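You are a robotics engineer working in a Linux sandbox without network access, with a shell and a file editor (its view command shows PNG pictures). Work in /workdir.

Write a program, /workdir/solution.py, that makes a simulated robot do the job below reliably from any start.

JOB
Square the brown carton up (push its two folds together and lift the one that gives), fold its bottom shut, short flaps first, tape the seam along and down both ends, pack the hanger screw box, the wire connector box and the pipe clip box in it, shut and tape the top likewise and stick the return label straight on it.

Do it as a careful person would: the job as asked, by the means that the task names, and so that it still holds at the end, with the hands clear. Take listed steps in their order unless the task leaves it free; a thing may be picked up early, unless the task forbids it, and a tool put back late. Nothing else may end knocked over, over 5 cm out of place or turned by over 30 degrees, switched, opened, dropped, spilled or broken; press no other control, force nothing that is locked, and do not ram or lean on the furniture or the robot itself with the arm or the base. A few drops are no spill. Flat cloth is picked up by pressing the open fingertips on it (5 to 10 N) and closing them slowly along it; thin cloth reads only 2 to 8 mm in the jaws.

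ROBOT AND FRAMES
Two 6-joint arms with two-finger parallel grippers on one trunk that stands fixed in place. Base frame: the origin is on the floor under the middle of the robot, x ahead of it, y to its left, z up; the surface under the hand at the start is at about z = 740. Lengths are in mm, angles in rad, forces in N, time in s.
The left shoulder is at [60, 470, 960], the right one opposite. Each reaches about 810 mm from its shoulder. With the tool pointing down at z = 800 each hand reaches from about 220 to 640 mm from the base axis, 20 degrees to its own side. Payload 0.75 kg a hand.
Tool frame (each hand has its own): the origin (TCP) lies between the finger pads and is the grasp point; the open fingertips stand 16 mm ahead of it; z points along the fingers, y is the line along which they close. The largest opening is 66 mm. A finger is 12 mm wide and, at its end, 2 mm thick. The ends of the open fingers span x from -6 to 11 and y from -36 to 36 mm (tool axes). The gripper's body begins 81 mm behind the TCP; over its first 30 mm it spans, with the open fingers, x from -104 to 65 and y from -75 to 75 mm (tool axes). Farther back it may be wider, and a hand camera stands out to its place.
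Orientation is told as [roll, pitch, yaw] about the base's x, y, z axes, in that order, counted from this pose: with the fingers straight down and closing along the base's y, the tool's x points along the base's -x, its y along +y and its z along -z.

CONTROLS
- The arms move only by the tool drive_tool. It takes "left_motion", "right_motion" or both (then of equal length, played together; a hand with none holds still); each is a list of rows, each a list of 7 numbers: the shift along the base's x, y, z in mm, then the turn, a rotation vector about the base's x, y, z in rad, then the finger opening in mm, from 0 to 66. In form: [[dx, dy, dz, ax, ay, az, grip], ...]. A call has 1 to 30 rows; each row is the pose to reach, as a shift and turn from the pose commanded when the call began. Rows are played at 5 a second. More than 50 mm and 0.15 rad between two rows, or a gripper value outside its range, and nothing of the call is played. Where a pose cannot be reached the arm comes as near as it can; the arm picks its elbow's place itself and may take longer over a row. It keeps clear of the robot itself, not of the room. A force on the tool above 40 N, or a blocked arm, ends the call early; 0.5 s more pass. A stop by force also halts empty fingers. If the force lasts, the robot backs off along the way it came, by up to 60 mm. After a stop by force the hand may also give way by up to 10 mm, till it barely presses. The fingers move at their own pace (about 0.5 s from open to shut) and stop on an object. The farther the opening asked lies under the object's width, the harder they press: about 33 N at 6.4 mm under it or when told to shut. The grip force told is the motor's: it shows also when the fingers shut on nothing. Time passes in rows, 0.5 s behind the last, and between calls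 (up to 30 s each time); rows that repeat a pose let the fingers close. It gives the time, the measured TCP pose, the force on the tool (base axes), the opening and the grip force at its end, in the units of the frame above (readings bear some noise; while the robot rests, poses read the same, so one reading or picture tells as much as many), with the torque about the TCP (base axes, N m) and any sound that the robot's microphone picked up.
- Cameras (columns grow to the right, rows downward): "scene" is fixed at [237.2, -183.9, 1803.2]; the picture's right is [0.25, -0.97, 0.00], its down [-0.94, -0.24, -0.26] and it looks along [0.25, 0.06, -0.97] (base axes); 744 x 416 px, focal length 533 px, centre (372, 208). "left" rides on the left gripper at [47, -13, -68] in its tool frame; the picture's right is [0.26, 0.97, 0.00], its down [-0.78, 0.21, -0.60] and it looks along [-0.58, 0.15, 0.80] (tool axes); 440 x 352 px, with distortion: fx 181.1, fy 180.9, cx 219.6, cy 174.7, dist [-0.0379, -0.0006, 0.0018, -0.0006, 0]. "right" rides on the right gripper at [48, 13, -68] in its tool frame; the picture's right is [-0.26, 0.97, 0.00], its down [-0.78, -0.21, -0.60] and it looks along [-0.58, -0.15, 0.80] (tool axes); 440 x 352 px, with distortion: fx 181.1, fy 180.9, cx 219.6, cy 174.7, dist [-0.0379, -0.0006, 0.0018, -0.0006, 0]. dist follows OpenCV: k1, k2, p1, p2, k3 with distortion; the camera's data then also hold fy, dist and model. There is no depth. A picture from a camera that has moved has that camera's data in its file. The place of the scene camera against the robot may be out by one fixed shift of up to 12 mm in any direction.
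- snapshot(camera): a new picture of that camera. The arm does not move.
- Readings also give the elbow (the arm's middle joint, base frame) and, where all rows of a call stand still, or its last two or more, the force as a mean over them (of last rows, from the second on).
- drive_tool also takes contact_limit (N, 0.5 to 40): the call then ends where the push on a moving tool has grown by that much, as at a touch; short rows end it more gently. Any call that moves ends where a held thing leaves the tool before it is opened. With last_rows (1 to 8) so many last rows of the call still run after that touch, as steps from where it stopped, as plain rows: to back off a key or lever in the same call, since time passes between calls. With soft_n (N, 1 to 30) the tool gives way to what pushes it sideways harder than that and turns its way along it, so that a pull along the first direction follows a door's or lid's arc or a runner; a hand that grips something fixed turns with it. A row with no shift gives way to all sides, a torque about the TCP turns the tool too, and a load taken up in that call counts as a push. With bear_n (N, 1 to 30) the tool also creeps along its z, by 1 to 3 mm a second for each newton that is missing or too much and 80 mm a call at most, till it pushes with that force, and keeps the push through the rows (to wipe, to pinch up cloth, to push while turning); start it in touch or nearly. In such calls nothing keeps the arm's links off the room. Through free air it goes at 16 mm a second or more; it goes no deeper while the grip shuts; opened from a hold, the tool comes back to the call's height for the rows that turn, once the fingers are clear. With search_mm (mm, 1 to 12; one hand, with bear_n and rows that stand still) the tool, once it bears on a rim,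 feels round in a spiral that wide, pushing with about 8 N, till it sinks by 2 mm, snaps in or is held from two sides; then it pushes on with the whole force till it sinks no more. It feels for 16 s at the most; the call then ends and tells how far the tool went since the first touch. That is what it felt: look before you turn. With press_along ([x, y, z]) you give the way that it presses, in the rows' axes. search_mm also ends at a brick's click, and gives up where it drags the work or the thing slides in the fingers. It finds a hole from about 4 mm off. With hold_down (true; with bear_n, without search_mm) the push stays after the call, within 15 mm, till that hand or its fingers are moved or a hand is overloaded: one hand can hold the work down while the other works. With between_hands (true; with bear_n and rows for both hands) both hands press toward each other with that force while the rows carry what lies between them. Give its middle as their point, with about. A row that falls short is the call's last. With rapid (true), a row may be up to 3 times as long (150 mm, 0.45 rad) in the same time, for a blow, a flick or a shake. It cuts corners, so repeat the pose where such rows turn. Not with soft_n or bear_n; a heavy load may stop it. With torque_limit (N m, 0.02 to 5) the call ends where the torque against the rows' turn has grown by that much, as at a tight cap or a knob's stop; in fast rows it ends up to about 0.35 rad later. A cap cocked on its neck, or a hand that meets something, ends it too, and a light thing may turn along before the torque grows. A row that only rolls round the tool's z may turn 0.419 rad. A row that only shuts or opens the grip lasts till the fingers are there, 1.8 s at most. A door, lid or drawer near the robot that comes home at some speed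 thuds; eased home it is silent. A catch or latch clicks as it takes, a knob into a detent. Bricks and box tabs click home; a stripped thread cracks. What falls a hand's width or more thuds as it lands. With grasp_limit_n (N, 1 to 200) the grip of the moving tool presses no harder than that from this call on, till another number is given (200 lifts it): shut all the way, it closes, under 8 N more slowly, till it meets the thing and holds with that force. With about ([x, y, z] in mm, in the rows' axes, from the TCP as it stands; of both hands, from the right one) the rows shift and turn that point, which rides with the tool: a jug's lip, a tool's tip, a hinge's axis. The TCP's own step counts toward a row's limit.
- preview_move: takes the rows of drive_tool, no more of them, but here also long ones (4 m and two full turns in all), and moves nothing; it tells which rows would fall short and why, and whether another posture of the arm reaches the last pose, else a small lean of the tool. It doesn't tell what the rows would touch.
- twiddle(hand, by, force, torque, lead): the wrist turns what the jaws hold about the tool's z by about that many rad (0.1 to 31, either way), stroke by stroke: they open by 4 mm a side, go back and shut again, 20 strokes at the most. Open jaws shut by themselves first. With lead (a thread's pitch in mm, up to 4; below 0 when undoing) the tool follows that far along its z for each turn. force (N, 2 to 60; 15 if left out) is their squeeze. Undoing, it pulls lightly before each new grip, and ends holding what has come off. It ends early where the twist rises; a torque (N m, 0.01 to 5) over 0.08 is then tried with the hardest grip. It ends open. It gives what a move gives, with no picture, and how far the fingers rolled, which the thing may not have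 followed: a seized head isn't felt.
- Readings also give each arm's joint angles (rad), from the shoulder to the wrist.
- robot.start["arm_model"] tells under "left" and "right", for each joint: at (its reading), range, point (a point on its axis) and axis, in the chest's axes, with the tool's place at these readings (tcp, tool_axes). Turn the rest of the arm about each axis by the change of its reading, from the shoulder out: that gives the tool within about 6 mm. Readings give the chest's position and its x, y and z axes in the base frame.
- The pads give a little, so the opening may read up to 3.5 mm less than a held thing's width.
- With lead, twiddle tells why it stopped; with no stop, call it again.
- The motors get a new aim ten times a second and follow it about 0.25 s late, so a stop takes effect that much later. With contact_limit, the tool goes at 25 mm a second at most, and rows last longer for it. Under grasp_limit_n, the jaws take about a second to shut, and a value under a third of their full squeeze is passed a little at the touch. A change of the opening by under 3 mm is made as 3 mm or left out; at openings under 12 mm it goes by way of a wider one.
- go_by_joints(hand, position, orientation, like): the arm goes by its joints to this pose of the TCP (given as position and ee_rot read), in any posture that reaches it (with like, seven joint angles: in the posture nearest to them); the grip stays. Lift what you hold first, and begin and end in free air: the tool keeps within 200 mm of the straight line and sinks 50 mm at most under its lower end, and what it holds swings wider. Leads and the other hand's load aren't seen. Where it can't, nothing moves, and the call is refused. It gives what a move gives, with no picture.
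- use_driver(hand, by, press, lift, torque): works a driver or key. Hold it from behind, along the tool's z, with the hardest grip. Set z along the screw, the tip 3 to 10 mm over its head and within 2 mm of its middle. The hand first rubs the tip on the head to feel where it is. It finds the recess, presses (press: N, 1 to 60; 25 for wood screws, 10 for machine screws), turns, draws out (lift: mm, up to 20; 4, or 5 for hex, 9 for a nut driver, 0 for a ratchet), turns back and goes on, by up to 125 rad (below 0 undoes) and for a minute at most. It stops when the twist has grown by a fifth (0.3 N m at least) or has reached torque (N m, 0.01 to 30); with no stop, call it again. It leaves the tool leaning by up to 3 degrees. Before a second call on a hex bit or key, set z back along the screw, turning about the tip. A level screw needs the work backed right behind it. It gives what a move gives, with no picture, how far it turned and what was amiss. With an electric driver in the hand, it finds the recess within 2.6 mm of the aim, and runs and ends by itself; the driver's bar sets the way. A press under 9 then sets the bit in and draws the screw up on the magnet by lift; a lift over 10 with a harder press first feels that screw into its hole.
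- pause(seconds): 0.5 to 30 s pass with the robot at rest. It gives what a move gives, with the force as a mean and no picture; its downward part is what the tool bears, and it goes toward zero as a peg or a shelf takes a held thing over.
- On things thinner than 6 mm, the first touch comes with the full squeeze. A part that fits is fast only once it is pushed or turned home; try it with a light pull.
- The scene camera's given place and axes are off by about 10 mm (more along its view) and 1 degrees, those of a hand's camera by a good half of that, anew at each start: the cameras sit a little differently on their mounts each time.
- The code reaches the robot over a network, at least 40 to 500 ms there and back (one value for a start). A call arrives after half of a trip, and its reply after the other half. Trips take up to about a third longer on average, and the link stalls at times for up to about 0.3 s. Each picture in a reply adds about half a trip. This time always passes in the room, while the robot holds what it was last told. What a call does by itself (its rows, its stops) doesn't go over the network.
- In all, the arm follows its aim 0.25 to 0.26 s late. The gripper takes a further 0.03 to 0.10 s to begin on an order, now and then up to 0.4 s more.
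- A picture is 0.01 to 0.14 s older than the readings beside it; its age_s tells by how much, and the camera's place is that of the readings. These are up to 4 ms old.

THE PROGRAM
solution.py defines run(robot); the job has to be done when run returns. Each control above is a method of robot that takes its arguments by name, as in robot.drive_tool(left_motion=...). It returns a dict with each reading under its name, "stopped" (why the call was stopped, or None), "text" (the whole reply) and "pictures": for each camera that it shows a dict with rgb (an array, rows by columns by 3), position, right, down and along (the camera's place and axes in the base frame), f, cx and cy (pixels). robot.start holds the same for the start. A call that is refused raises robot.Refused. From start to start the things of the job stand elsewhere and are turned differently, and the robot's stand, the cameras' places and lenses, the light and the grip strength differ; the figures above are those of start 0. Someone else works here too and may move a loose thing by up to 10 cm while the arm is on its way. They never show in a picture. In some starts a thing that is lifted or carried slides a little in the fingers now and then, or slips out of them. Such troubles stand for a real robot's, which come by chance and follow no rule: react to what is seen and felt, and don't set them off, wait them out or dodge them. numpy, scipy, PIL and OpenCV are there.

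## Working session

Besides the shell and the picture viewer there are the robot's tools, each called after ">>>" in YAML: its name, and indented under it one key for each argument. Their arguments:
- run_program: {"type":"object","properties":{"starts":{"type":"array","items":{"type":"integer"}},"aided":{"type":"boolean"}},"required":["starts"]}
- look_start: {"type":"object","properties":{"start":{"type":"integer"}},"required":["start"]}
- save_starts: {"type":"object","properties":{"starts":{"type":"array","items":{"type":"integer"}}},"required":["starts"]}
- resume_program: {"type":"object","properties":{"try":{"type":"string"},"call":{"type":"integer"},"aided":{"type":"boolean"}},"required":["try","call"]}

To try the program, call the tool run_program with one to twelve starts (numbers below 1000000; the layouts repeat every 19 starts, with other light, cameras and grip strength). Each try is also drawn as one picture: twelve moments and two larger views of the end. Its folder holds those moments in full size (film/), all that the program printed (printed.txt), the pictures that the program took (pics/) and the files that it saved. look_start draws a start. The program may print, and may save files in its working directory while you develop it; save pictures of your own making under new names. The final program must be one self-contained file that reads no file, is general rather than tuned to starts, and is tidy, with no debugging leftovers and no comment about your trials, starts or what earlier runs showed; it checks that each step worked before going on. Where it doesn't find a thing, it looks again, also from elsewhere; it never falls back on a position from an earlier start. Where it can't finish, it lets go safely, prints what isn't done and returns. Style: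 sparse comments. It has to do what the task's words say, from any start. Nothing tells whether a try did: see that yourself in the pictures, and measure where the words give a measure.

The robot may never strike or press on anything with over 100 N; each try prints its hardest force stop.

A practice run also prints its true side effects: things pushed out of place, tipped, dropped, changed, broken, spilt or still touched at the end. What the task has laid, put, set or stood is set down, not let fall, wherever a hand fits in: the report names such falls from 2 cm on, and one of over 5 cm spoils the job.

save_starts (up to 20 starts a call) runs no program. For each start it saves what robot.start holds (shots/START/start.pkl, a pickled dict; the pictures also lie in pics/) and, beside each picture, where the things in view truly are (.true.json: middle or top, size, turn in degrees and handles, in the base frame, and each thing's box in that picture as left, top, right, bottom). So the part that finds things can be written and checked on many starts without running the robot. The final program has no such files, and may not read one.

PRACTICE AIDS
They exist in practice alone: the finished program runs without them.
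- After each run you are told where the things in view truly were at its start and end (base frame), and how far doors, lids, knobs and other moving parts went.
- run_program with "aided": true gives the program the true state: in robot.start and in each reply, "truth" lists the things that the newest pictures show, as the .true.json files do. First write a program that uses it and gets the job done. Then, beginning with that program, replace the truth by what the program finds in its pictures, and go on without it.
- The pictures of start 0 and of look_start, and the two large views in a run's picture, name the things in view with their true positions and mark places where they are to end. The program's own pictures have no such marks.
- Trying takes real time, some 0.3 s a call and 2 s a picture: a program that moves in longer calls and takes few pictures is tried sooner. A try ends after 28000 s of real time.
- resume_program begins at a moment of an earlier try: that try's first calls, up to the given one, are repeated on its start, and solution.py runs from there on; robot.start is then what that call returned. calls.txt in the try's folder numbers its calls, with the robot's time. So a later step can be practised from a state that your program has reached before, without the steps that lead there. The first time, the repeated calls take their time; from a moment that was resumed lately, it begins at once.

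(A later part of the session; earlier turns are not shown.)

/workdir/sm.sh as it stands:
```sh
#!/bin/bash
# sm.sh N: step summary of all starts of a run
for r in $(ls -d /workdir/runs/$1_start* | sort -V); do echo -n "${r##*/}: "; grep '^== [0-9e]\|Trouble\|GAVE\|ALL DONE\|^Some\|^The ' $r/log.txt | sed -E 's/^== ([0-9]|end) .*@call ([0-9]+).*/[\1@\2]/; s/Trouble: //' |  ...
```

>>> run_program:
  starts: [1002,1004,1005,1011,112,113,114,115,116,120,121,122]
  aided: true

```text
start 1002: the program ran to its end; ended at 1922 s after 1045 calls; force stops 1, the hardest at 40 N; side effects: none; picture: runs/142_start1002/film.png
truly, at the start (base frame, mm): brown carton middle [449.0, -262.0, 742.0], turned -104.0 degrees; hanger screw box middle [351.0, 96.0, 760.0], turned -93.0 degrees; brown carton inside top [406.0, -251.0, 828.0], turned -104.0 degrees; wire connector box middle [475.0, 209.0, 760.0], turned 83.0 degrees; pipe clip box middle [372.0, -27.0, 758.0], turned -175.0 degrees; return label middle [509.0, -2.0, 815.0], turned -59.0 degrees; brown carton left bottom flap middle [370.0, -205.0, 749.0], turned to 0.0 degrees (shut 90.0, open 0.0); brown carton front bottom flap middle [358.0, -238.0, 742.0], turned to 0.0 degrees (shut 90.0, open 0.0); brown carton left wall middle [457.0, -228.0, 749.0], turned to 2.0 degrees (shut 90.0, open 0.0); brown carton back bottom flap middle [315.0, -403.0, 752.0], turned to 0.0 degrees (shut 90.0, open 0.0); brown carton back wall middle [406.0, -426.0, 752.0], turned to 178.0 degrees (shut 90.0, open 0.0); brown carton left top flap middle [545.0, -250.0, 749.0], turned to 0.0 degrees (shut 90.0, open 0.0); brown carton front top flap middle [540.0, -285.0, 742.0], turned to 0.0 degrees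 (shut 90.0, open 0.0); label feeder middle [531.0, 11.0, 777.0], turned -59.0 degrees; brown carton back top flap middle [497.0, -450.0, 752.0], turned to 0.0 degrees (shut 90.0, open 0.0)
truly, at the end (base frame, mm): brown carton middle [457.0, 167.0, 792.0], turned -89.0 degrees; return label middle [326.0, 156.0, 845.0], turned 2.0 degrees; brown carton left top flap middle [369.0, 242.0, 834.0], turned to 96.9 degrees (shut 90.0, open 0.0); brown carton left wall middle [367.0, 285.0, 792.0], turned to 88.5 degrees (shut 90.0, open 0.0); brown carton back top flap middle [326.0, 160.0, 843.0], turned to 90.2 degrees (shut 90.0, open 0.0); red tape gun middle [489.0, -646.0, 769.0], turned 0.0 degrees; brown carton front top flap middle [413.0, 166.0, 843.0], turned to 90.1 degrees (shut 90.0, open 0.0); brown carton back wall middle [283.0, 159.0, 792.0], turned to 91.5 degrees (shut 90.0, open 0.0)
truly, parts that move: brown carton left bottom flap turns from 90 (shut) to 0 (open) degrees: 0 at the start, -0.1 to 161.5 on the way, 89.7 at the end; brown carton front bottom flap turns from 90 (shut) to 0 (open) degrees: 0 at the start, -0.1 to 90.6 on the way, 90 at the end; brown carton left wall turns from 90 (shut) to 0 (open) degrees: 2 at the start, 2 to 135 on the way, 88.5 at the end; brown carton back bottom flap turns from 90 (shut) to 0 (open) degrees: 0 at the start, -1.3 to 90.6 on the way, 90 at the end; brown carton back wall turns from 90 (shut) to 0 (open) degrees: 178 at the start, 45 to 178 on the way, 91.5 at the end; brown carton left top flap turns from 90 (shut) to 0 (open) degrees: 0 at the start, -2.2 to 162.3 on the way, 96.9 at the end; brown carton front top flap turns from 90 (shut) to 0 (open) degrees: 0 at the start, -38.7 to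 90.3 on the way, 90.1 at the end; brown carton back top flap turns from 90 (shut) to 0 (open) degrees: 0 at the start, -2.9 to 90.6 on the way, 90.2 at the end

start 1004: the program ran to its end; ended at 1653 s after 946 calls; force stops 0; side effects: none; picture: runs/142_start1004/film.png
truly, at the start (base frame, mm): brown carton middle [420.0, -265.0, 742.0], turned -90.0 degrees; hanger screw box middle [275.0, -30.0, 760.0], turned 95.0 degrees; brown carton inside top [375.0, -265.0, 828.0], turned -90.0 degrees; wire connector box middle [435.0, 76.0, 760.0], turned -72.0 degrees; pipe clip box middle [405.0, -83.0, 758.0], turned -132.0 degrees; return label middle [520.0, -20.0, 815.0], turned -90.0 degrees; brown carton back wall middle [420.0, -435.0, 752.0], turned to 178.0 degrees (shut 90.0, open 0.0); brown carton back bottom flap middle [326.0, -435.0, 752.0], turned to 0.0 degrees (shut 90.0, open 0.0); label feeder middle [546.0, -20.0, 777.0], turned -90.0 degrees; brown carton back top flap middle [514.0, -435.0, 752.0], turned to 0.0 degrees (shut 90.0, open 0.0); brown carton front bottom flap middle [326.0, -265.0, 742.0], turned to 0.0 degrees (shut 90.0, open 0.0); brown carton left wall middle [420.0, -230.0, 749.0], turned to 2.0 degrees (shut 90.0, open 0.0); brown carton left bottom flap middle [330.0, -230.0, 749.0], turned to 0.0 degrees (shut 90.0, open 0.0); brown carton front top flap middle [514.0, -265.0, 742.0], turned to 0.0 degrees (shut 90.0, open 0.0); brown carton left top flap middle [510.0, -230.0, 749.0], turned to 0.0 degrees (shut 90.0, open 0.0); red tape gun middle [444.0, -696.0, 769.0], turned 10.0 degrees
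truly, at the end (base frame, mm): brown carton middle [445.0, -246.0, 792.0], turned -94.0 degrees; return label middle [318.0, -238.0, 845.0], turned 178.0 degrees; brown carton right top flap middle [352.0, -319.0, 839.0], turned to 90.0 degrees (shut 90.0, open 0.0); brown carton right wall middle [350.0, -363.0, 792.0], turned to 89.0 degrees (shut 90.0, open 0.0); red tape gun middle [444.0, -697.0, 769.0], turned 11.0 degrees; brown carton back top flap middle [315.0, -239.0, 843.0], turned to 90.3 degrees (shut 90.0, open 0.0); brown carton front top flap middle [402.0, -243.0, 843.0], turned to 90.1 degrees (shut 90.0, open 0.0); brown carton back wall middle [272.0, -236.0, 792.0], turned to 91.0 degrees (shut 90.0, open 0.0)
truly, parts that move: brown carton back wall turns from 90 (shut) to 0 (open) degrees: 178 at the start, 45 to 178 on the way, 91 at the end; brown carton back bottom flap turns from 90 (shut) to 0 (open) degrees: 0 at the start, 0 to 90.6 on the way, 90 at the end; brown carton back top flap turns from 90 (shut) to 0 (open) degrees: 0 at the start, -1.3 to 90.6 on the way, 90.3 at the end; brown carton front bottom flap turns from 90 (shut) to 0 (open) degrees: 0 at the start, -0.3 to 90.5 on the way, 90 at the end; brown carton left wall turns from 90 (shut) to 0 (open) degrees: 2 at the start, 2 to 135 on the way, 89 at the end; brown carton left bottom flap turns from 90 (shut) to 0 (open) degrees: 0 at the start, -0.1 to 162.9 on the way, 89.7 at the end; brown carton front top flap turns from 90 (shut) to 0 (open) degrees: 0 at the start, -42.7 to 90.3 on the way, 90.1 at the end; brown carton left top flap turns from 90 (shut) to 0 (open) degrees: 0 at the start, -0.1 to 163 on the way, 96.9 at the end

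start 1005: the program ran to its end; ended at 1390 s after 921 calls; force stops 0; side effects: none; picture: runs/142_start1005/film.png
truly, at the start (base frame, mm): hanger screw box middle [329.0, -19.0, 760.0], turned 95.0 degrees; brown carton inside top [466.0, -273.0, 828.0], turned -81.0 degrees; wire connector box middle [490.0, 113.0, 760.0], turned 65.0 degrees; pipe clip box middle [444.0, -80.0, 758.0], turned -81.0 degrees; return label middle [570.0, -20.0, 815.0], turned -90.0 degrees; brown carton left bottom flap middle [416.0, -245.0, 749.0], turned to 0.0 degrees (shut 90.0, open 0.0); brown carton front bottom flap middle [418.0, -280.0, 742.0], turned to 0.0 degrees (shut 90.0, open 0.0); brown carton left wall middle [505.0, -231.0, 749.0], turned to 2.0 degrees (shut 90.0, open 0.0); brown carton back bottom flap middle [443.0, -448.0, 752.0], turned to 0.0 degrees (shut 90.0, open 0.0); brown carton left top flap middle [594.0, -218.0, 749.0], turned to 0.0 degrees (shut 90.0, open 0.0); brown carton front top flap middle [603.0, -252.0, 742.0], turned to 0.0 degrees (shut 90.0, open 0.0); brown carton back wall middle [536.0, -434.0, 752.0], turned to 178.0 degrees (shut 90.0, open 0.0); label feeder middle [596.0, -20.0, 777.0], turned -90.0 degrees
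truly, at the end (base frame, mm): brown carton middle [499.0, 208.0, 792.0], turned -83.0 degrees; return label middle [369.0, 191.0, 845.0], turned 9.0 degrees; brown carton left top flap middle [402.0, 277.0, 835.0], turned to 95.4 degrees (shut 90.0, open 0.0); brown carton left wall middle [398.0, 319.0, 792.0], turned to 90.5 degrees (shut 90.0, open 0.0); brown carton back top flap middle [369.0, 194.0, 843.0], turned to 90.2 degrees (shut 90.0, open 0.0); brown carton front top flap middle [456.0, 203.0, 843.0], turned to 90.1 degrees (shut 90.0, open 0.0); brown carton back wall middle [326.0, 189.0, 792.0], turned to 89.5 degrees (shut 90.0, open 0.0); red tape gun middle [491.0, -690.0, 769.0], turned 14.0 degrees; brown carton right top flap middle [422.0, 120.0, 839.0], turned to 89.9 degrees (shut 90.0, open 0.0)
truly, parts that move: brown carton left bottom flap turns from 90 (shut) to 0 (open) degrees: 0 at the start, -0.1 to 162.4 on the way, 89.9 at the end; brown carton front bottom flap turns from 90 (shut) to 0 (open) degrees: 0 at the start, -0.9 to 90.7 on the way, 90 at the end; brown carton left wall turns from 90 (shut) to 0 (open) degrees: 2 at the start, 2 to 135 on the way, 90.5 at the end; brown carton back bottom flap turns from 90 (shut) to 0 (open) degrees: 0 at the start, 0 to 90.8 on the way, 90 at the end; brown carton left top flap turns from 90 (shut) to 0 (open) degrees: 0 at the start, -1.5 to 162.4 on the way, 95.4 at the end; brown carton front top flap turns from 90 (shut) to 0 (open) degrees: 0 at the start, -47.4 to 90.3 on the way, 90.1 at the end; brown carton back wall turns from 90 (shut) to 0 (open) degrees: 178 at the start, 45 to 178 on the way, 89.5 at the end; brown carton back top flap turns from 90 (shut) to 0 (open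) degrees: 0 at the start, -2.2 to 90.6 on the way, 90.2 at the end

start 1011: the program ran to its end; ended at 1490 s after 931 calls; force stops 0; side effects: none; picture: runs/142_start1011/film.png
truly, at the start (base frame, mm): hanger screw box middle [348.0, 64.0, 760.0], turned 90.0 degrees; brown carton inside top [408.0, -372.0, 828.0], turned -93.0 degrees; wire connector box middle [610.0, -177.0, 760.0], turned 15.0 degrees; pipe clip box middle [464.0, -53.0, 758.0], turned -113.0 degrees; return label middle [587.0, -34.0, 815.0], turned -81.0 degrees; brown carton front bottom flap middle [358.0, -369.0, 742.0], turned to 0.0 degrees (shut 90.0, open 0.0); brown carton left bottom flap middle [364.0, -335.0, 749.0], turned to 0.0 degrees (shut 90.0, open 0.0); brown carton back bottom flap middle [348.0, -539.0, 752.0], turned to 0.0 degrees (shut 90.0, open 0.0); brown carton left wall middle [454.0, -340.0, 749.0], turned to 2.0 degrees (shut 90.0, open 0.0); brown carton back wall middle [442.0, -545.0, 752.0], turned to 178.0 degrees (shut 90.0, open 0.0); brown carton left top flap middle [544.0, -345.0, 749.0], turned to 0.0 degrees (shut 90.0, open 0.0); brown carton front top flap middle [546.0, -381.0, 742.0], turned to 0.0 degrees (shut 90.0, open 0.0); brown carton back top flap middle [536.0, -550.0, 752.0], turned to 0.0 degrees (shut 90.0, open 0.0)
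truly, at the end (base frame, mm): brown carton middle [525.0, 195.0, 792.0], turned -77.0 degrees; return label middle [402.0, 150.0, 845.0], turned 14.0 degrees; brown carton left top flap middle [424.0, 249.0, 834.0], turned to 96.4 degrees (shut 90.0, open 0.0); brown carton left wall middle [413.0, 291.0, 792.0], turned to 88.3 degrees (shut 90.0, open 0.0); brown carton back top flap middle [399.0, 160.0, 843.0], turned to 90.2 degrees (shut 90.0, open 0.0); brown carton front top flap middle [483.0, 185.0, 843.0], turned to 90.1 degrees (shut 90.0, open 0.0); brown carton back wall middle [357.0, 150.0, 792.0], turned to 91.7 degrees (shut 90.0, open 0.0)
truly, parts that move: brown carton front bottom flap turns from 90 (shut) to 0 (open) degrees: 0 at the start, 0 to 90.4 on the way, 90 at the end; brown carton left bottom flap turns from 90 (shut) to 0 (open) degrees: 0 at the start, -0.1 to 163.2 on the way, 89.8 at the end; brown carton back bottom flap turns from 90 (shut) to 0 (open) degrees: 0 at the start, 0 to 90.4 on the way, 90 at the end; brown carton left wall turns from 90 (shut) to 0 (open) degrees: 2 at the start, 2 to 135 on the way, 88.3 at the end; brown carton back wall turns from 90 (shut) to 0 (open) degrees: 178 at the start, 45 to 178 on the way, 91.7 at the end; brown carton left top flap turns from 90 (shut) to 0 (open) degrees: 0 at the start, -0.1 to 162.3 on the way, 96.4 at the end; brown carton front top flap turns from 90 (shut) to 0 (open) degrees: 0 at the start, -40.2 to 90.3 on the way, 90.1 at the end; brown carton back top flap turns from 90 (shut) to 0 (open) degrees: 0 at the start, -1 to 90.5 on the way, 90.2 at the end

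start 112: the program ran to its end; ended at 1598 s after 890 calls; force stops 0; side effects: none; picture: runs/142_start112/film.png
truly, at the start (base frame, mm): brown carton middle [511.0, -266.0, 742.0], turned -81.0 degrees; hanger screw box middle [329.0, -19.0, 760.0], turned 95.0 degrees; brown carton inside top [466.0, -273.0, 828.0], turned -81.0 degrees; wire connector box middle [490.0, 113.0, 760.0], turned 65.0 degrees; pipe clip box middle [444.0, -80.0, 758.0], turned -81.0 degrees; return label middle [570.0, -20.0, 815.0], turned -90.0 degrees; brown carton left bottom flap middle [416.0, -245.0, 749.0], turned to 0.0 degrees (shut 90.0, open 0.0); brown carton front bottom flap middle [418.0, -280.0, 742.0], turned to 0.0 degrees (shut 90.0, open 0.0); label feeder middle [596.0, -20.0, 777.0], turned -90.0 degrees; brown carton left wall middle [505.0, -231.0, 749.0], turned to 2.0 degrees (shut 90.0, open 0.0); brown carton back bottom flap middle [443.0, -448.0, 752.0], turned to 0.0 degrees (shut 90.0, open 0.0); brown carton left top flap middle [594.0, -218.0, 749.0], turned to 0.0 degrees (shut 90.0, open 0.0); brown carton back wall middle [536.0, -434.0, 752.0], turned to 178.0 degrees (shut 90.0, open 0.0); brown carton front top flap middle [603.0, -252.0, 742.0], turned to 0.0 degrees (shut 90.0, open 0.0)
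truly, at the end (base frame, mm): brown carton middle [499.0, 212.0, 792.0], turned -84.0 degrees; return label middle [373.0, 195.0, 845.0], turned 5.0 degrees; brown carton left top flap middle [404.0, 282.0, 834.0], turned to 97.0 degrees (shut 90.0, open 0.0); brown carton left wall middle [400.0, 325.0, 792.0], turned to 90.1 degrees (shut 90.0, open 0.0); brown carton back top flap middle [369.0, 199.0, 843.0], turned to 90.3 degrees (shut 90.0, open 0.0); brown carton front top flap middle [456.0, 207.0, 843.0], turned to 90.1 degrees (shut 90.0, open 0.0); brown carton back wall middle [326.0, 195.0, 792.0], turned to 89.9 degrees (shut 90.0, open 0.0); red tape gun middle [500.0, -696.0, 769.0], turned 11.0 degrees; brown carton right top flap middle [420.0, 125.0, 839.0], turned to 90.0 degrees (shut 90.0, open 0.0)
truly, parts that move: brown carton left bottom flap turns from 90 (shut) to 0 (open) degrees: 0 at the start, -0.2 to 162.8 on the way, 89.7 at the end; brown carton front bottom flap turns from 90 (shut) to 0 (open) degrees: 0 at the start, 0 to 90.8 on the way, 90 at the end; brown carton left wall turns from 90 (shut) to 0 (open) degrees: 2 at the start, 2 to 135 on the way, 90.1 at the end; brown carton back bottom flap turns from 90 (shut) to 0 (open) degrees: 0 at the start, 0 to 90.8 on the way, 90 at the end; brown carton left top flap turns from 90 (shut) to 0 (open) degrees: 0 at the start, -0.2 to 163 on the way, 97 at the end; brown carton back wall turns from 90 (shut) to 0 (open) degrees: 178 at the start, 45 to 178 on the way, 89.9 at the end; brown carton front top flap turns from 90 (shut) to 0 (open) degrees: 0 at the start, -45.1 to 90.3 on the way, 90.1 at the end; brown carton back top flap turns from 90 (shut) to 0 (open) degrees: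 0 at the start, -1.4 to 90.7 on the way, 90.3 at the end

start 113: the program ran to its end; ended at 923 s after 539 calls; force stops 0; side effects: none; picture: runs/142_start113/film.png
truly, at the start (base frame, mm): brown carton middle [520.0, -165.0, 742.0], turned -90.0 degrees; hanger screw box middle [390.0, 158.0, 760.0], turned 5.0 degrees; brown carton inside top [475.0, -165.0, 828.0], turned -90.0 degrees; wire connector box middle [500.0, 140.0, 760.0], turned -94.0 degrees; pipe clip box middle [460.0, 22.0, 758.0], turned -2.0 degrees; return label middle [620.0, 80.0, 815.0], turned -90.0 degrees; brown carton front bottom flap middle [426.0, -165.0, 742.0], turned to 0.0 degrees (shut 90.0, open 0.0); brown carton left bottom flap middle [430.0, -130.0, 749.0], turned to 0.0 degrees (shut 90.0, open 0.0); brown carton back bottom flap middle [426.0, -335.0, 752.0], turned to 0.0 degrees (shut 90.0, open 0.0); brown carton left wall middle [520.0, -130.0, 749.0], turned to 2.0 degrees (shut 90.0, open 0.0); brown carton back wall middle [520.0, -335.0, 752.0], turned to 178.0 degrees (shut 90.0, open 0.0); label feeder middle [646.0, 80.0, 777.0], turned -90.0 degrees; brown carton left top flap middle [610.0, -130.0, 749.0], turned to 0.0 degrees (shut 90.0, open 0.0); brown carton front top flap middle [614.0, -165.0, 742.0], turned to 0.0 degrees (shut 90.0, open 0.0); brown carton back top flap middle [614.0, -335.0, 752.0], turned to 0.0 degrees (shut 90.0, open 0.0)
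truly, at the end (base frame, mm): brown carton middle [499.0, -435.0, 863.0], turned 19.0 degrees; hanger screw box middle [473.0, 380.0, 760.0], turned 0.0 degrees; wire connector box middle [552.0, 271.0, 760.0], turned -1.0 degrees; pipe clip box middle [594.0, 380.0, 758.0], turned 0.0 degrees; return label middle [620.0, 80.0, 815.0], turned -90.0 degrees; brown carton left wall middle [577.0, -408.0, 985.0], turned to 87.7 degrees (shut 90.0, open 0.0); brown carton front bottom flap middle [554.0, -502.0, 865.0], turned to 43.5 degrees (shut 90.0, open 0.0); brown carton front top flap middle [469.0, -346.0, 863.0], turned to 1.3 degrees (shut 90.0, open 0.0); brown carton left bottom flap middle [592.0, -450.0, 942.0], turned to 92.1 degrees (shut 90.0, open 0.0); brown carton left top flap middle [547.0, -323.0, 985.0], turned to -0.0 degrees (shut 90.0, open 0.0); red tape gun middle [545.0, -593.0, 769.0], turned 12.0 degrees
truly, parts that move: brown carton front bottom flap turns from 90 (shut) to 0 (open) degrees: 0 at the start, -1.4 to 90.7 on the way, 43.5 at the end; brown carton left bottom flap turns from 90 (shut) to 0 (open) degrees: 0 at the start, -0.1 to 162.8 on the way, 92.1 at the end; brown carton back bottom flap turns from 90 (shut) to 0 (open) degrees: 0 at the start, -1.5 to 90.8 on the way, 42.2 at the end; brown carton left wall turns from 90 (shut) to 0 (open) degrees: 2 at the start, 2 to 135 on the way, 87.7 at the end; brown carton back wall turns from 90 (shut) to 0 (open) degrees: 178 at the start, 45 to 178 on the way, 92.3 at the end; brown carton left top flap turns from 90 (shut) to 0 (open) degrees: 0 at the start, -0.1 to 0 on the way, -0 at the end; brown carton front top flap turns from 90 (shut) to 0 (open) degrees: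 0 at the start, -5.8 to 8.9 on the way, 1.3 at the end; brown carton back top flap turns from 90 (shut) to 0 (open) degrees: 0 at the start, -0.5 to 13.5 on the way, 1.2 at the end

start 114: the program ran to its end; ended at 1439 s after 890 calls; force stops 0; side effects: none; picture: runs/142_start114/film.png
truly, at the start (base frame, mm): hanger screw box middle [381.0, 138.0, 760.0], turned -74.0 degrees; brown carton inside top [468.0, -283.0, 828.0], turned -90.0 degrees; wire connector box middle [427.0, -35.0, 760.0], turned -73.0 degrees; pipe clip box middle [330.0, -58.0, 758.0], turned -64.0 degrees; return label middle [630.0, -71.0, 815.0], turned -107.0 degrees; brown carton front bottom flap middle [419.0, -283.0, 742.0], turned to 0.0 degrees (shut 90.0, open 0.0); brown carton back bottom flap middle [419.0, -453.0, 752.0], turned to 0.0 degrees (shut 90.0, open 0.0); brown carton left bottom flap middle [423.0, -248.0, 749.0], turned to 0.0 degrees (shut 90.0, open 0.0); brown carton back wall middle [513.0, -453.0, 752.0], turned to 178.0 degrees (shut 90.0, open 0.0); brown carton left wall middle [513.0, -248.0, 749.0], turned to 2.0 degrees (shut 90.0, open 0.0); brown carton front top flap middle [607.0, -283.0, 742.0], turned to 0.0 degrees (shut 90.0, open 0.0); brown carton left top flap middle [603.0, -248.0, 749.0], turned to 0.0 degrees (shut 90.0, open 0.0); brown carton back top flap middle [606.0, -453.0, 752.0], turned to 0.0 degrees (shut 90.0, open 0.0)
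truly, at the end (base frame, mm): brown carton middle [492.0, 177.0, 792.0], turned -87.0 degrees; return label middle [365.0, 151.0, 845.0], turned 5.0 degrees; brown carton left top flap middle [403.0, 249.0, 834.0], turned to 96.2 degrees (shut 90.0, open 0.0); brown carton left wall middle [399.0, 291.0, 792.0], turned to 87.9 degrees (shut 90.0, open 0.0); brown carton back top flap middle [362.0, 165.0, 843.0], turned to 90.2 degrees (shut 90.0, open 0.0); brown carton front top flap middle [449.0, 175.0, 843.0], turned to 90.1 degrees (shut 90.0, open 0.0); brown carton back wall middle [319.0, 162.0, 792.0], turned to 92.1 degrees (shut 90.0, open 0.0)
truly, parts that move: brown carton front bottom flap turns from 90 (shut) to 0 (open) degrees: 0 at the start, -2.1 to 90.4 on the way, 90 at the end; brown carton back bottom flap turns from 90 (shut) to 0 (open) degrees: 0 at the start, -2 to 90.4 on the way, 90 at the end; brown carton left bottom flap turns from 90 (shut) to 0 (open) degrees: 0 at the start, 0 to 162.7 on the way, 89.7 at the end; brown carton back wall turns from 90 (shut) to 0 (open) degrees: 178 at the start, 45 to 178 on the way, 92.1 at the end; brown carton left wall turns from 90 (shut) to 0 (open) degrees: 2 at the start, 2 to 135 on the way, 87.9 at the end; brown carton front top flap turns from 90 (shut) to 0 (open) degrees: 0 at the start, -40.1 to 90.3 on the way, 90.1 at the end; brown carton left top flap turns from 90 (shut) to 0 (open) degrees: 0 at the start, -0.1 to 162.3 on the way, 96.2 at the end; brown carton back top flap turns from 90 (shut) to 0 (open) degrees: 0 at the start, -1.4 to 90.5 on the way, 90.2 at the end

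start 115: the program ran to its end; ended at 1632 s after 922 calls; force stops 0; side effects: none; picture: runs/142_start115/film.png
truly, at the start (base frame, mm): hanger screw box middle [340.0, 88.0, 760.0], turned 122.0 degrees; brown carton inside top [413.0, -145.0, 828.0], turned -105.0 degrees; wire connector box middle [513.0, 235.0, 760.0], turned -6.0 degrees; pipe clip box middle [499.0, 111.0, 758.0], turned -128.0 degrees; return label middle [615.0, 89.0, 815.0], turned -76.0 degrees; brown carton left bottom flap middle [378.0, -99.0, 749.0], turned to 0.0 degrees (shut 90.0, open 0.0); brown carton front bottom flap middle [366.0, -132.0, 742.0], turned to 0.0 degrees (shut 90.0, open 0.0); brown carton left wall middle [465.0, -122.0, 749.0], turned to 2.0 degrees (shut 90.0, open 0.0); brown carton back bottom flap middle [322.0, -296.0, 752.0], turned to 0.0 degrees (shut 90.0, open 0.0); brown carton back wall middle [413.0, -320.0, 752.0], turned to 178.0 degrees (shut 90.0, open 0.0); brown carton left top flap middle [552.0, -145.0, 749.0], turned to 0.0 degrees (shut 90.0, open 0.0); brown carton front top flap middle [547.0, -180.0, 742.0], turned to 0.0 degrees (shut 90.0, open 0.0); brown carton back top flap middle [504.0, -344.0, 752.0], turned to 0.0 degrees (shut 90.0, open 0.0); label feeder middle [640.0, 95.0, 777.0], turned -76.0 degrees
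truly, at the end (base frame, mm): brown carton middle [504.0, -215.0, 792.0], turned -98.0 degrees; return label middle [377.0, -195.0, 845.0], turned 172.0 degrees; brown carton right top flap middle [406.0, -284.0, 839.0], turned to 90.0 degrees (shut 90.0, open 0.0); brown carton right wall middle [401.0, -327.0, 792.0], turned to 88.2 degrees (shut 90.0, open 0.0); red tape gun middle [550.0, -562.0, 769.0], turned 0.0 degrees
truly, parts that move: brown carton left bottom flap turns from 90 (shut) to 0 (open) degrees: 0 at the start, -0.2 to 162.9 on the way, 89.8 at the end; brown carton front bottom flap turns from 90 (shut) to 0 (open) degrees: 0 at the start, -0.8 to 90.4 on the way, 90 at the end; brown carton left wall turns from 90 (shut) to 0 (open) degrees: 2 at the start, 2 to 135 on the way, 88.2 at the end; brown carton back bottom flap turns from 90 (shut) to 0 (open) degrees: 0 at the start, 0 to 90.5 on the way, 90 at the end; brown carton back wall turns from 90 (shut) to 0 (open) degrees: 178 at the start, 45 to 178 on the way, 91.8 at the end; brown carton left top flap turns from 90 (shut) to 0 (open) degrees: 0 at the start, -0.2 to 162.9 on the way, 97 at the end; brown carton front top flap turns from 90 (shut) to 0 (open) degrees: 0 at the start, -41.5 to 90.3 on the way, 90.1 at the end; brown carton back top flap turns from 90 (shut) to 0 (open) degrees: 0 at the start, -1.7 to 90.5 on the way, 90.3 at the end

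start 116: the program ran to its end; ended at 1616 s after 1011 calls; force stops 0; side effects: none; picture: runs/142_start116/film.png
truly, at the start (base frame, mm): brown carton middle [447.0, -212.0, 742.0], turned -95.0 degrees; hanger screw box middle [294.0, -19.0, 760.0], turned 108.0 degrees; brown carton inside top [402.0, -208.0, 828.0], turned -95.0 degrees; wire connector box middle [452.0, 189.0, 760.0], turned 29.0 degrees; pipe clip box middle [400.0, 37.0, 758.0], turned -53.0 degrees; return label middle [582.0, 50.0, 815.0], turned -126.0 degrees; brown carton left bottom flap middle [360.0, -169.0, 749.0], turned to 0.0 degrees (shut 90.0, open 0.0); brown carton front bottom flap middle [353.0, -204.0, 742.0], turned to 0.0 degrees (shut 90.0, open 0.0); brown carton left wall middle [450.0, -177.0, 749.0], turned to 2.0 degrees (shut 90.0, open 0.0); brown carton back bottom flap middle [339.0, -373.0, 752.0], turned to 0.0 degrees (shut 90.0, open 0.0); brown carton left top flap middle [539.0, -184.0, 749.0], turned to 0.0 degrees (shut 90.0, open 0.0); brown carton front top flap middle [540.0, -220.0, 742.0], turned to 0.0 degrees (shut 90.0, open 0.0); brown carton back wall middle [432.0, -381.0, 752.0], turned to 178.0 degrees (shut 90.0, open 0.0); brown carton back top flap middle [526.0, -389.0, 752.0], turned to 0.0 degrees (shut 90.0, open 0.0); label feeder middle [603.0, 35.0, 777.0], turned -126.0 degrees
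truly, at the end (base frame, mm): hanger screw box middle [394.0, -19.0, 807.0], turned 94.0 degrees; pipe clip box middle [388.0, 42.0, 764.0], turned -85.0 degrees; return label middle [582.0, 50.0, 815.0], turned -126.0 degrees; brown carton left top flap middle [383.0, 103.0, 840.0], turned to 88.9 degrees (shut 90.0, open 0.0)
truly, parts that move: brown carton left bottom flap turns from 90 (shut) to 0 (open) degrees: 0 at the start, -0.3 to 162.7 on the way, 89.7 at the end; brown carton front bottom flap turns from 90 (shut) to 0 (open) degrees: 0 at the start, -0.1 to 90.7 on the way, 90 at the end; brown carton left wall turns from 90 (shut) to 0 (open) degrees: 2 at the start, 2 to 134.8 on the way, 88.1 at the end; brown carton back bottom flap turns from 90 (shut) to 0 (open) degrees: 0 at the start, 0 to 90.7 on the way, 90 at the end; brown carton left top flap turns from 90 (shut) to 0 (open) degrees: 0 at the start, -0.2 to 130.2 on the way, 88.9 at the end; brown carton front top flap turns from 90 (shut) to 0 (open) degrees: 0 at the start, -39.2 to 90.3 on the way, 53.3 at the end; brown carton back wall turns from 90 (shut) to 0 (open) degrees: 178 at the start, 45.2 to 178 on the way, 92.1 at the end; brown carton back top flap turns from 90 (shut) to 0 (open) degrees: 0 at the start, -2.4 to 90.3 on the way, 53 at the end

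start 120: the program ran to its end; ended at 1605 s after 997 calls; force stops 3, the hardest at 40 N; side effects: none; picture: runs/142_start120/film.png
truly, at the start (base frame, mm): brown carton middle [380.0, -304.0, 742.0], turned -82.0 degrees; hanger screw box middle [245.0, -114.0, 760.0], turned 113.0 degrees; brown carton inside top [336.0, -309.0, 828.0], turned -82.0 degrees; wire connector box middle [346.0, -65.0, 760.0], turned -73.0 degrees; pipe clip box middle [414.0, 110.0, 758.0], turned -59.0 degrees; return label middle [526.0, -130.0, 815.0], turned -62.0 degrees; brown carton front bottom flap middle [287.0, -316.0, 742.0], turned to 0.0 degrees (shut 90.0, open 0.0); brown carton left bottom flap middle [287.0, -281.0, 749.0], turned to 0.0 degrees (shut 90.0, open 0.0); brown carton back bottom flap middle [310.0, -484.0, 752.0], turned to 0.0 degrees (shut 90.0, open 0.0); brown carton left wall middle [376.0, -269.0, 749.0], turned to 2.0 degrees (shut 90.0, open 0.0); brown carton back wall middle [403.0, -472.0, 752.0], turned to 178.0 degrees (shut 90.0, open 0.0); brown carton left top flap middle [465.0, -257.0, 749.0], turned to 0.0 degrees (shut 90.0, open 0.0); brown carton front top flap middle [473.0, -291.0, 742.0], turned to 0.0 degrees (shut 90.0, open 0.0); brown carton back top flap middle [496.0, -460.0, 752.0], turned to 0.0 degrees (shut 90.0, open 0.0); label feeder middle [548.0, -118.0, 777.0], turned -62.0 degrees
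truly, at the end (base frame, mm): brown carton middle [463.0, 104.0, 792.0], turned -90.0 degrees; return label middle [333.0, 93.0, 845.0], turned 0.0 degrees; red tape gun middle [442.0, -676.0, 769.0], turned 15.0 degrees; brown carton left top flap middle [377.0, 178.0, 839.0], turned to 90.0 degrees (shut 90.0, open 0.0); brown carton left wall middle [375.0, 221.0, 792.0], turned to 87.8 degrees (shut 90.0, open 0.0); brown carton back top flap middle [333.0, 96.0, 843.0], turned to 90.3 degrees (shut 90.0, open 0.0)
truly, parts that move: brown carton front bottom flap turns from 90 (shut) to 0 (open) degrees: 0 at the start, -1.3 to 90.4 on the way, 90 at the end; brown carton left bottom flap turns from 90 (shut) to 0 (open) degrees: 0 at the start, -0.1 to 162.5 on the way, 89.7 at the end; brown carton back bottom flap turns from 90 (shut) to 0 (open) degrees: 0 at the start, -1.3 to 90.4 on the way, 90 at the end; brown carton left wall turns from 90 (shut) to 0 (open) degrees: 2 at the start, 2 to 135 on the way, 87.8 at the end; brown carton back wall turns from 90 (shut) to 0 (open) degrees: 178 at the start, 45 to 178 on the way, 92.2 at the end; brown carton left top flap turns from 90 (shut) to 0 (open) degrees: 0 at the start, -0.1 to 130.1 on the way, 90 at the end; brown carton front top flap turns from 90 (shut) to 0 (open) degrees: 0 at the start, -44.6 to 90.3 on the way, 90.1 at the end; brown carton back top flap turns from 90 (shut) to 0 (open) degrees: 0 at the start, -1.6 to 90.3 on the way, 90.3 at the end

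start 121: the program ran to its end; ended at 604 s after 265 calls; force stops 4, the hardest at 40 N; side effects: rt carton right bottom is still touched; picture: runs/142_start121/film.png
truly, at the start (base frame, mm): brown carton middle [490.0, -387.0, 742.0], turned -72.0 degrees; hanger screw box middle [321.0, -33.0, 760.0], turned 163.0 degrees; brown carton inside top [448.0, -401.0, 828.0], turned -72.0 degrees; wire connector box middle [477.0, 54.0, 760.0], turned 143.0 degrees; pipe clip box middle [315.0, -216.0, 758.0], turned 151.0 degrees; return label middle [558.0, -148.0, 815.0], turned -107.0 degrees; brown carton left bottom flap middle [394.0, -382.0, 749.0], turned to 0.0 degrees (shut 90.0, open 0.0); brown carton front bottom flap middle [401.0, -416.0, 742.0], turned to 0.0 degrees (shut 90.0, open 0.0); brown carton left wall middle [479.0, -353.0, 749.0], turned to 2.0 degrees (shut 90.0, open 0.0); brown carton back bottom flap middle [455.0, -578.0, 752.0], turned to 0.0 degrees (shut 90.0, open 0.0); label feeder middle [583.0, -156.0, 777.0], turned -107.0 degrees; brown carton left top flap middle [564.0, -325.0, 749.0], turned to 0.0 degrees (shut 90.0, open 0.0); brown carton front top flap middle [579.0, -357.0, 742.0], turned to 0.0 degrees (shut 90.0, open 0.0); brown carton back wall middle [544.0, -548.0, 752.0], turned to 178.0 degrees (shut 90.0, open 0.0); brown carton back top flap middle [633.0, -518.0, 752.0], turned to 0.0 degrees (shut 90.0, open 0.0)
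truly, at the end (base frame, mm): brown carton middle [350.0, -322.0, 742.0], turned -123.0 degrees; hanger screw box middle [303.0, 212.0, 760.0], turned 180.0 degrees; brown carton inside top [313.0, -298.0, 828.0], turned -123.0 degrees; wire connector box middle [483.0, 213.0, 760.0], turned -179.0 degrees; pipe clip box middle [591.0, 210.0, 758.0], turned 0.0 degrees; return label middle [558.0, -148.0, 815.0], turned -107.0 degrees; brown carton right top flap middle [362.0, -470.0, 828.0], turned to -0.0 degrees (shut 90.0, open 0.0); brown carton right wall middle [286.0, -421.0, 829.0], turned to 92.9 degrees (shut 90.0, open 0.0); brown carton back top flap middle [434.0, -366.0, 915.0], turned to 0.7 degrees (shut 90.0, open 0.0); brown carton back wall middle [355.0, -315.0, 915.0], turned to 87.1 degrees (shut 90.0, open 0.0); brown carton right bottom flap middle [212.0, -371.0, 828.0], turned to 1.5 degrees (shut 90.0, open 0.0); brown carton back bottom flap middle [276.0, -264.0, 915.0], turned to 0.4 degrees (shut 90.0, open 0.0); brown carton front top flap middle [429.0, -373.0, 742.0], turned to 0.7 degrees (shut 90.0, open 0.0)
truly, parts that move: brown carton left bottom flap turns from 90 (shut) to 0 (open) degrees: 0 at the start, 0 to 0 on the way, -0 at the end; brown carton front bottom flap turns from 90 (shut) to 0 (open) degrees: 0 at the start, 0 to 1 on the way, 0.5 at the end; brown carton left wall turns from 90 (shut) to 0 (open) degrees: 2 at the start, 2 to 135 on the way, 92.9 at the end; brown carton back bottom flap turns from 90 (shut) to 0 (open) degrees: 0 at the start, 0 to 0.4 on the way, 0.4 at the end; brown carton left top flap turns from 90 (shut) to 0 (open) degrees: 0 at the start, -0.1 to 1 on the way, 1 at the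 end; brown carton front top flap turns from 90 (shut) to 0 (open) degrees: 0 at the start, 0 to 0.9 on the way, 0.7 at the end; brown carton back wall turns from 90 (shut) to 0 (open) degrees: 178 at the start, 45 to 178 on the way, 87.1 at the end; brown carton back top flap turns from 90 (shut) to 0 (open) degrees: 0 at the start, 0 to 0.7 on the way, 0.7 at the end

start 122: the program ran to its end; ended at 1748 s after 1083 calls; force stops 1, the hardest at 40 N; side effects: none; picture: runs/142_start122/film.png
truly, at the start (base frame, mm): brown carton middle [449.0, -309.0, 742.0], turned -79.0 degrees; hanger screw box middle [378.0, 168.0, 760.0], turned -101.0 degrees; brown carton inside top [405.0, -318.0, 828.0], turned -79.0 degrees; wire connector box middle [445.0, 16.0, 760.0], turned -90.0 degrees; pipe clip box middle [391.0, -130.0, 758.0], turned -4.0 degrees; return label middle [531.0, -9.0, 815.0], turned -96.0 degrees; label feeder middle [557.0, -11.0, 777.0], turned -96.0 degrees; brown carton front bottom flap middle [357.0, -327.0, 742.0], turned to 0.0 degrees (shut 90.0, open 0.0); brown carton left bottom flap middle [353.0, -292.0, 749.0], turned to 0.0 degrees (shut 90.0, open 0.0); brown carton back bottom flap middle [390.0, -494.0, 752.0], turned to 0.0 degrees (shut 90.0, open 0.0); brown carton left wall middle [442.0, -274.0, 749.0], turned to 2.0 degrees (shut 90.0, open 0.0); brown carton back wall middle [482.0, -475.0, 752.0], turned to 178.0 degrees (shut 90.0, open 0.0); brown carton left top flap middle [530.0, -256.0, 749.0], turned to 0.0 degrees (shut 90.0, open 0.0); brown carton front top flap middle [541.0, -290.0, 742.0], turned to 0.0 degrees (shut 90.0, open 0.0); brown carton back top flap middle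 [574.0, -457.0, 752.0], turned to 0.0 degrees (shut 90.0, open 0.0)
truly, at the end (base frame, mm): brown carton middle [482.0, 233.0, 792.0], turned -89.0 degrees; return label middle [350.0, 230.0, 845.0], turned 1.0 degrees; brown carton left top flap middle [395.0, 307.0, 833.0], turned to 97.8 degrees (shut 90.0, open 0.0); brown carton left wall middle [393.0, 350.0, 792.0], turned to 87.7 degrees (shut 90.0, open 0.0); brown carton back top flap middle [351.0, 224.0, 843.0], turned to 90.2 degrees (shut 90.0, open 0.0); brown carton front top flap middle [439.0, 232.0, 843.0], turned to 90.2 degrees (shut 90.0, open 0.0); brown carton back wall middle [308.0, 224.0, 792.0], turned to 92.3 degrees (shut 90.0, open 0.0); brown carton right top flap middle [395.0, 150.0, 839.0], turned to 90.0 degrees (shut 90.0, open 0.0)
truly, parts that move: brown carton front bottom flap turns from 90 (shut) to 0 (open) degrees: 0 at the start, -0.2 to 90.4 on the way, 90 at the end; brown carton left bottom flap turns from 90 (shut) to 0 (open) degrees: 0 at the start, -0.1 to 162.7 on the way, 89.8 at the end; brown carton back bottom flap turns from 90 (shut) to 0 (open) degrees: 0 at the start, -0.2 to 90.4 on the way, 90 at the end; brown carton left wall turns from 90 (shut) to 0 (open) degrees: 2 at the start, 2 to 135 on the way, 87.7 at the end; brown carton back wall turns from 90 (shut) to 0 (open) degrees: 178 at the start, 45 to 178 on the way, 92.3 at the end; brown carton left top flap turns from 90 (shut) to 0 (open) degrees: 0 at the start, -1.1 to 162.1 on the way, 97.8 at the end; brown carton front top flap turns from 90 (shut) to 0 (open) degrees: 0 at the start, -38.7 to 90.3 on the way, 90.2 at the end; brown carton back top flap turns from 90 (shut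) to 0 (open) degrees: 0 at the start, -1.9 to 90.5 on the way, 90.2 at the end
```

```bash
cd /workdir && ./sm.sh 142 260 | cut -c1-900
```

```text
142_start112: [0@0] [1@88] [2@170] [3@420] [4@440] [5@462] [6@500] [7@522] [8@543] [9@793] ALL DONE [end@890] 

142_start113: [0@0] [1@75] [2@146] the tape does not take. the fingers are beside the seam. the tape does not take. the tape does not take. the carton is not where it stood. the carton is not where it stood. the carton is not where it stood. the carton is not where it stood

142_start114: [0@0] [1@77] [2@186] [3@438] [4@458] [5@480] [6@501] [7@523] [8@544] [9@793] ALL DONE [end@890] 

142_start115: [0@0] [1@74] [2@156] the back flap is stuck. an arm was stopped on its way. [3@470] [4@490] [5@512] [6@534] [7@556] [8@577] [9@825] ALL DONE [end@922] 

142_start116: [0@0] [1@116] [2@240] a long flap stands up. a long flap stands up. a long flap stands up. the tape gun is not to be seen. [3@604] [4@624] [5@646] [6@668] [7@690] [8@711] a short flap stands up. a short flap stands up. a short flap stands up. the tape gun is n

142_start120: [0@0] an arm was stopped on its way. [1@123] [2@252] [3@509] [4@531] [5@553] [6@587] [7@620] [8@641] [9@896] ALL DONE [end@997] 

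142_start121: [0@0] [1@110] the carton slipped from the hands. the carton slipped from the hands. an arm was stopped on its way. an arm was stopped on its way. an arm was stopped on its way. an arm was stopped on its way. an arm was stopped on its way. an arm was stopped on

142_start122: [0@0] an arm was stopped on its way. an arm was stopped on its way. [1@211] [2@297] [3@571] [4@593] [5@614] [6@652] [7@690] [8@725] [9@990] ALL DONE [end@1083] 

142_start1002: [0@0] [1@98] [2@224] [3@503] [4@525] [5@564] [6@604] [7@645] [8@685] [9@949] ALL DONE [end@1045] 

142_start1004: [0@0] an arm was stopped on its way. [1@120] [2@191] [3@458] [4@478] [5@500] [6@522] [7@544] [8@565] the tape gun slipped from the fingers. [9@844] ALL DONE [end@946] 

142_start1005: [0@0] [1@93] [2@205] [3@460] [4@480] [5@502] [6@524] [7@546] [8@567] [9@823] ALL DONE [end@921] 

142_start1011: [0@0] [1@107] [2@222] [3@475] [4@494] [5@516] [6@538] [7@560] [8@581] [9@827] ALL DONE [end@931] 
```

```bash
cd /workdir && grep -v '^#' runs/142_start113/log.txt | sed -n '/== 2 /,$p' | cut -c1-230 | head -75
```

```text
== 2 shut and tape its bottom @call 146 pics 31 clock 288 real 397 cpu 27
  standing (426,-42,875) 92 moved (-1,-1) err ? l*-2 r*3 f0 b0 []
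excess 42.0 (425,-40,875) 90
  standing (422,-39,875) 93 moved (-4,3) err ? l*95 r*102 f0 b0 []
== long @call 172 pics 33 clock 328 real 452 cpu 29
     0 [-16.   52.8] 4.7
     14 [-1.4 63.5] 20.5
     28 [46.4 65.9] 37.8
     42 [53.9 51.8] 21.9
     56 [52.5 36.9] 9.4
     70 [52.1 28.9] 5.7
    flap down 5.8
fit 970
  standing (425,-35,875) 95 moved (3,4) err (1,4,1) l95/94 r102/93 f0/1 b90/90 [90.1]
     0 [-7.4 61.6] 6.0
     14 [10.3 65.4] 13.2
     28 [25.1 61.4] 19.0
     42 [42.6 49.3] 24.0
     56 [52.5 38.6] 22.5
     70 [52.2 20.2] 19.0
    flap down 5.4
    straddle 14.7
  standing (428,-37,875) 94 moved (3,-2) err (0,4,1) l95/97 r102/97 f*90/91 b*90/90 [90.1]
== tape @call 222 pics 35 clock 418 real 588 cpu 31
   share 0.71 [ 464.1 -623.9   11.7]
   held share 0.67 [25.7 13.8 -0.9 -3.6]
   gun right true lean 26 off (2,-3,-13) held (26,14,-1,-4) g22
  standing (428,-37,875) 93 moved (-0,0) err (-0,5,0) l95/96 r102/97 f90/91 b90/90 [90.2]
== strip1 @call 236 pics 40 clock 442 real 630 cpu 32
   ((-12, 150, 18), []) est (-6,-4,131) true (2,-8,134) slope 21 carton (-5,0,-0) g22 holder (67,-5,58) (2,-1,11) F (-1,-1,0)
   held share 0.46 [24.2 17.8 -6.4 -1.4]
   ((-12, 100, 18), []) est (-12,3,101) true (-1,-12,110) slope 21 carton (-5,0,-0) g22 holder (67,-5,58) (1,-0,11) F (1,1,0)
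   held share 0.48 [ 23.7  19.4 -12.9  -0.6]
   ((-12, 100, 18), []) est (-13,-1,94) true (-2,-17,111) slope 21 carton (-5,0,-0) g22 holder (67,-5,58) (1,-1,11) F (-0,-5,-6)
   held share 0.50 [ 23.2  19.5 -16.9   0.5]
off [-6.7  0.8 18.2] [ 97.9 -47.9 245.5]
   ((-12, 60, 18), []) est (-13,-0,61) true (-3,-19,80) slope 21 carton (-5,0,-0) g22 holder (67,-5,58) (2,-1,11) F (2,1,2)
   ((-12, 50, 18), []) est (-13,-3,52) true (-3,-23,71) slope 21 carton (-5,0,-0) g22 holder (67,-5,58) (2,-0,12) F (0,2,1)
   ((-12, 40, 18), []) est (-16,-1,50) true (-6,-19,69) slope 20 carton (-5,0,-0) g22 holder (67,-5,58) (1,-1,11) F (1,1,2)
   ((-12, 30, 18), []) est (-18,0,45) true (-10,-18,70) slope 18 carton (-5,0,-0) g22 holder (67,-5,58) (1,-1,11) F (-0,1,4)
   ((-12, 20, 18), []) est (-19,0,40) true (-13,-18,70) slope 16 carton (-5,0,-0) g22 holder (67,-5,58) (2,-2,12) F (-0,1,4)
   ((-12, 10, 18), []) est (-19,1,32) true (-16,-18,69) slope 14 carton (-5,0,-0) g22 holder (67,-5,58) (2,-1,12) F (0,1,6)
   ((-12, 0, 18), []) est (-19,1,22) true (-19,-18,68) slope 12 carton (-5,0,-0) g23 holder (67,-5,58) (2,-2,13) F (-1,2,6)
   ((-12, -10, 18), []) est (-22,2,18) true (-23,-19,70) slope 9 carton (-5,0,-0) g23 holder (67,-5,58) (3,-1,12) F (-1,0,7)
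   ((-12, -20, 18), []) est (-25,2,16) true (-24,-17,69) slope 8 carton (-5,0,-0) g23 holder (67,-5,57) (3,-1,12) F (-1,1,9)
Trouble: the tape does not take.

== back @call 267 pics 55 clock 474 real 693 cpu 34
   held share 0.67 [21.6 14.   4.5 -7.1]
   share 0.72 [ 461.9 -624.2   14.8]
   gun off by [-4.2  4.3  0. ] 3.1
  standing (435,-29,875) 98 moved (7,8) err ? l95 r102 f*91 b*45 []
excess 1011.2 (425,-40,875) 90
base {'left': (0, False), 'right': (0, False)}
span 250.0 [array([119.7,  12.5,  -0.6]), array([-130.3,   13.8,   -1.2])]
  standing (433,-35,875) 91 moved (8,5) err (1,8,1) l95/94 r102/93 f91/54 b45/43 [89.4]
SLIDE from (435,-29,875) 98 to (425,-40,875) 90
  standing (432,-37,875) 89 moved (-1,-1) err ? l95 r102 f91 b45 []
    flap down 6.1
    straddle 17.2
  standing (456,-42,875) 79 moved (24,-5) err (0,5,1) l95/94 r102/93 f*87/88 b*72/71 [87.9]
Trouble: the fingers are beside the seam.

  standing (436,-22,875) 68 moved (-20,20) err ? l95 r102 f*93 b*52 []
excess 15330.8 (425,-40,875) 90
base {'left': (0, False), 'right': (180, False)}
span 252.7 [array([141.1,  14.7,  -2.4]), array([-111.5,   11.6,    0.4])]
  standing (439,-37,875) 94 moved (14,3) err (0,7,1) l95/94 r102/93 f93/54 b52/52 [87.7]
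  standing (426,-42,875) 92 moved (-12,-6) err (-0,7,1) l95/94 r102/93 f93/54 b52/52 [87.7]
SLIDE from (436,-22,875) 68 to (425,-40,875) 90
  standing (426,-42,875) 95 moved (-0,1) err ? l95 r102 f93 b52 []
    flap down 6.3
    straddle 22.7
  standing (427,-44,875) 94 moved (1,-2) err (1,5,0) l95/94 r102/93 f*92/90 b*88/90 [87.7]
== tape @call 370 pics 67 clock 681 real 970 cpu 43
```

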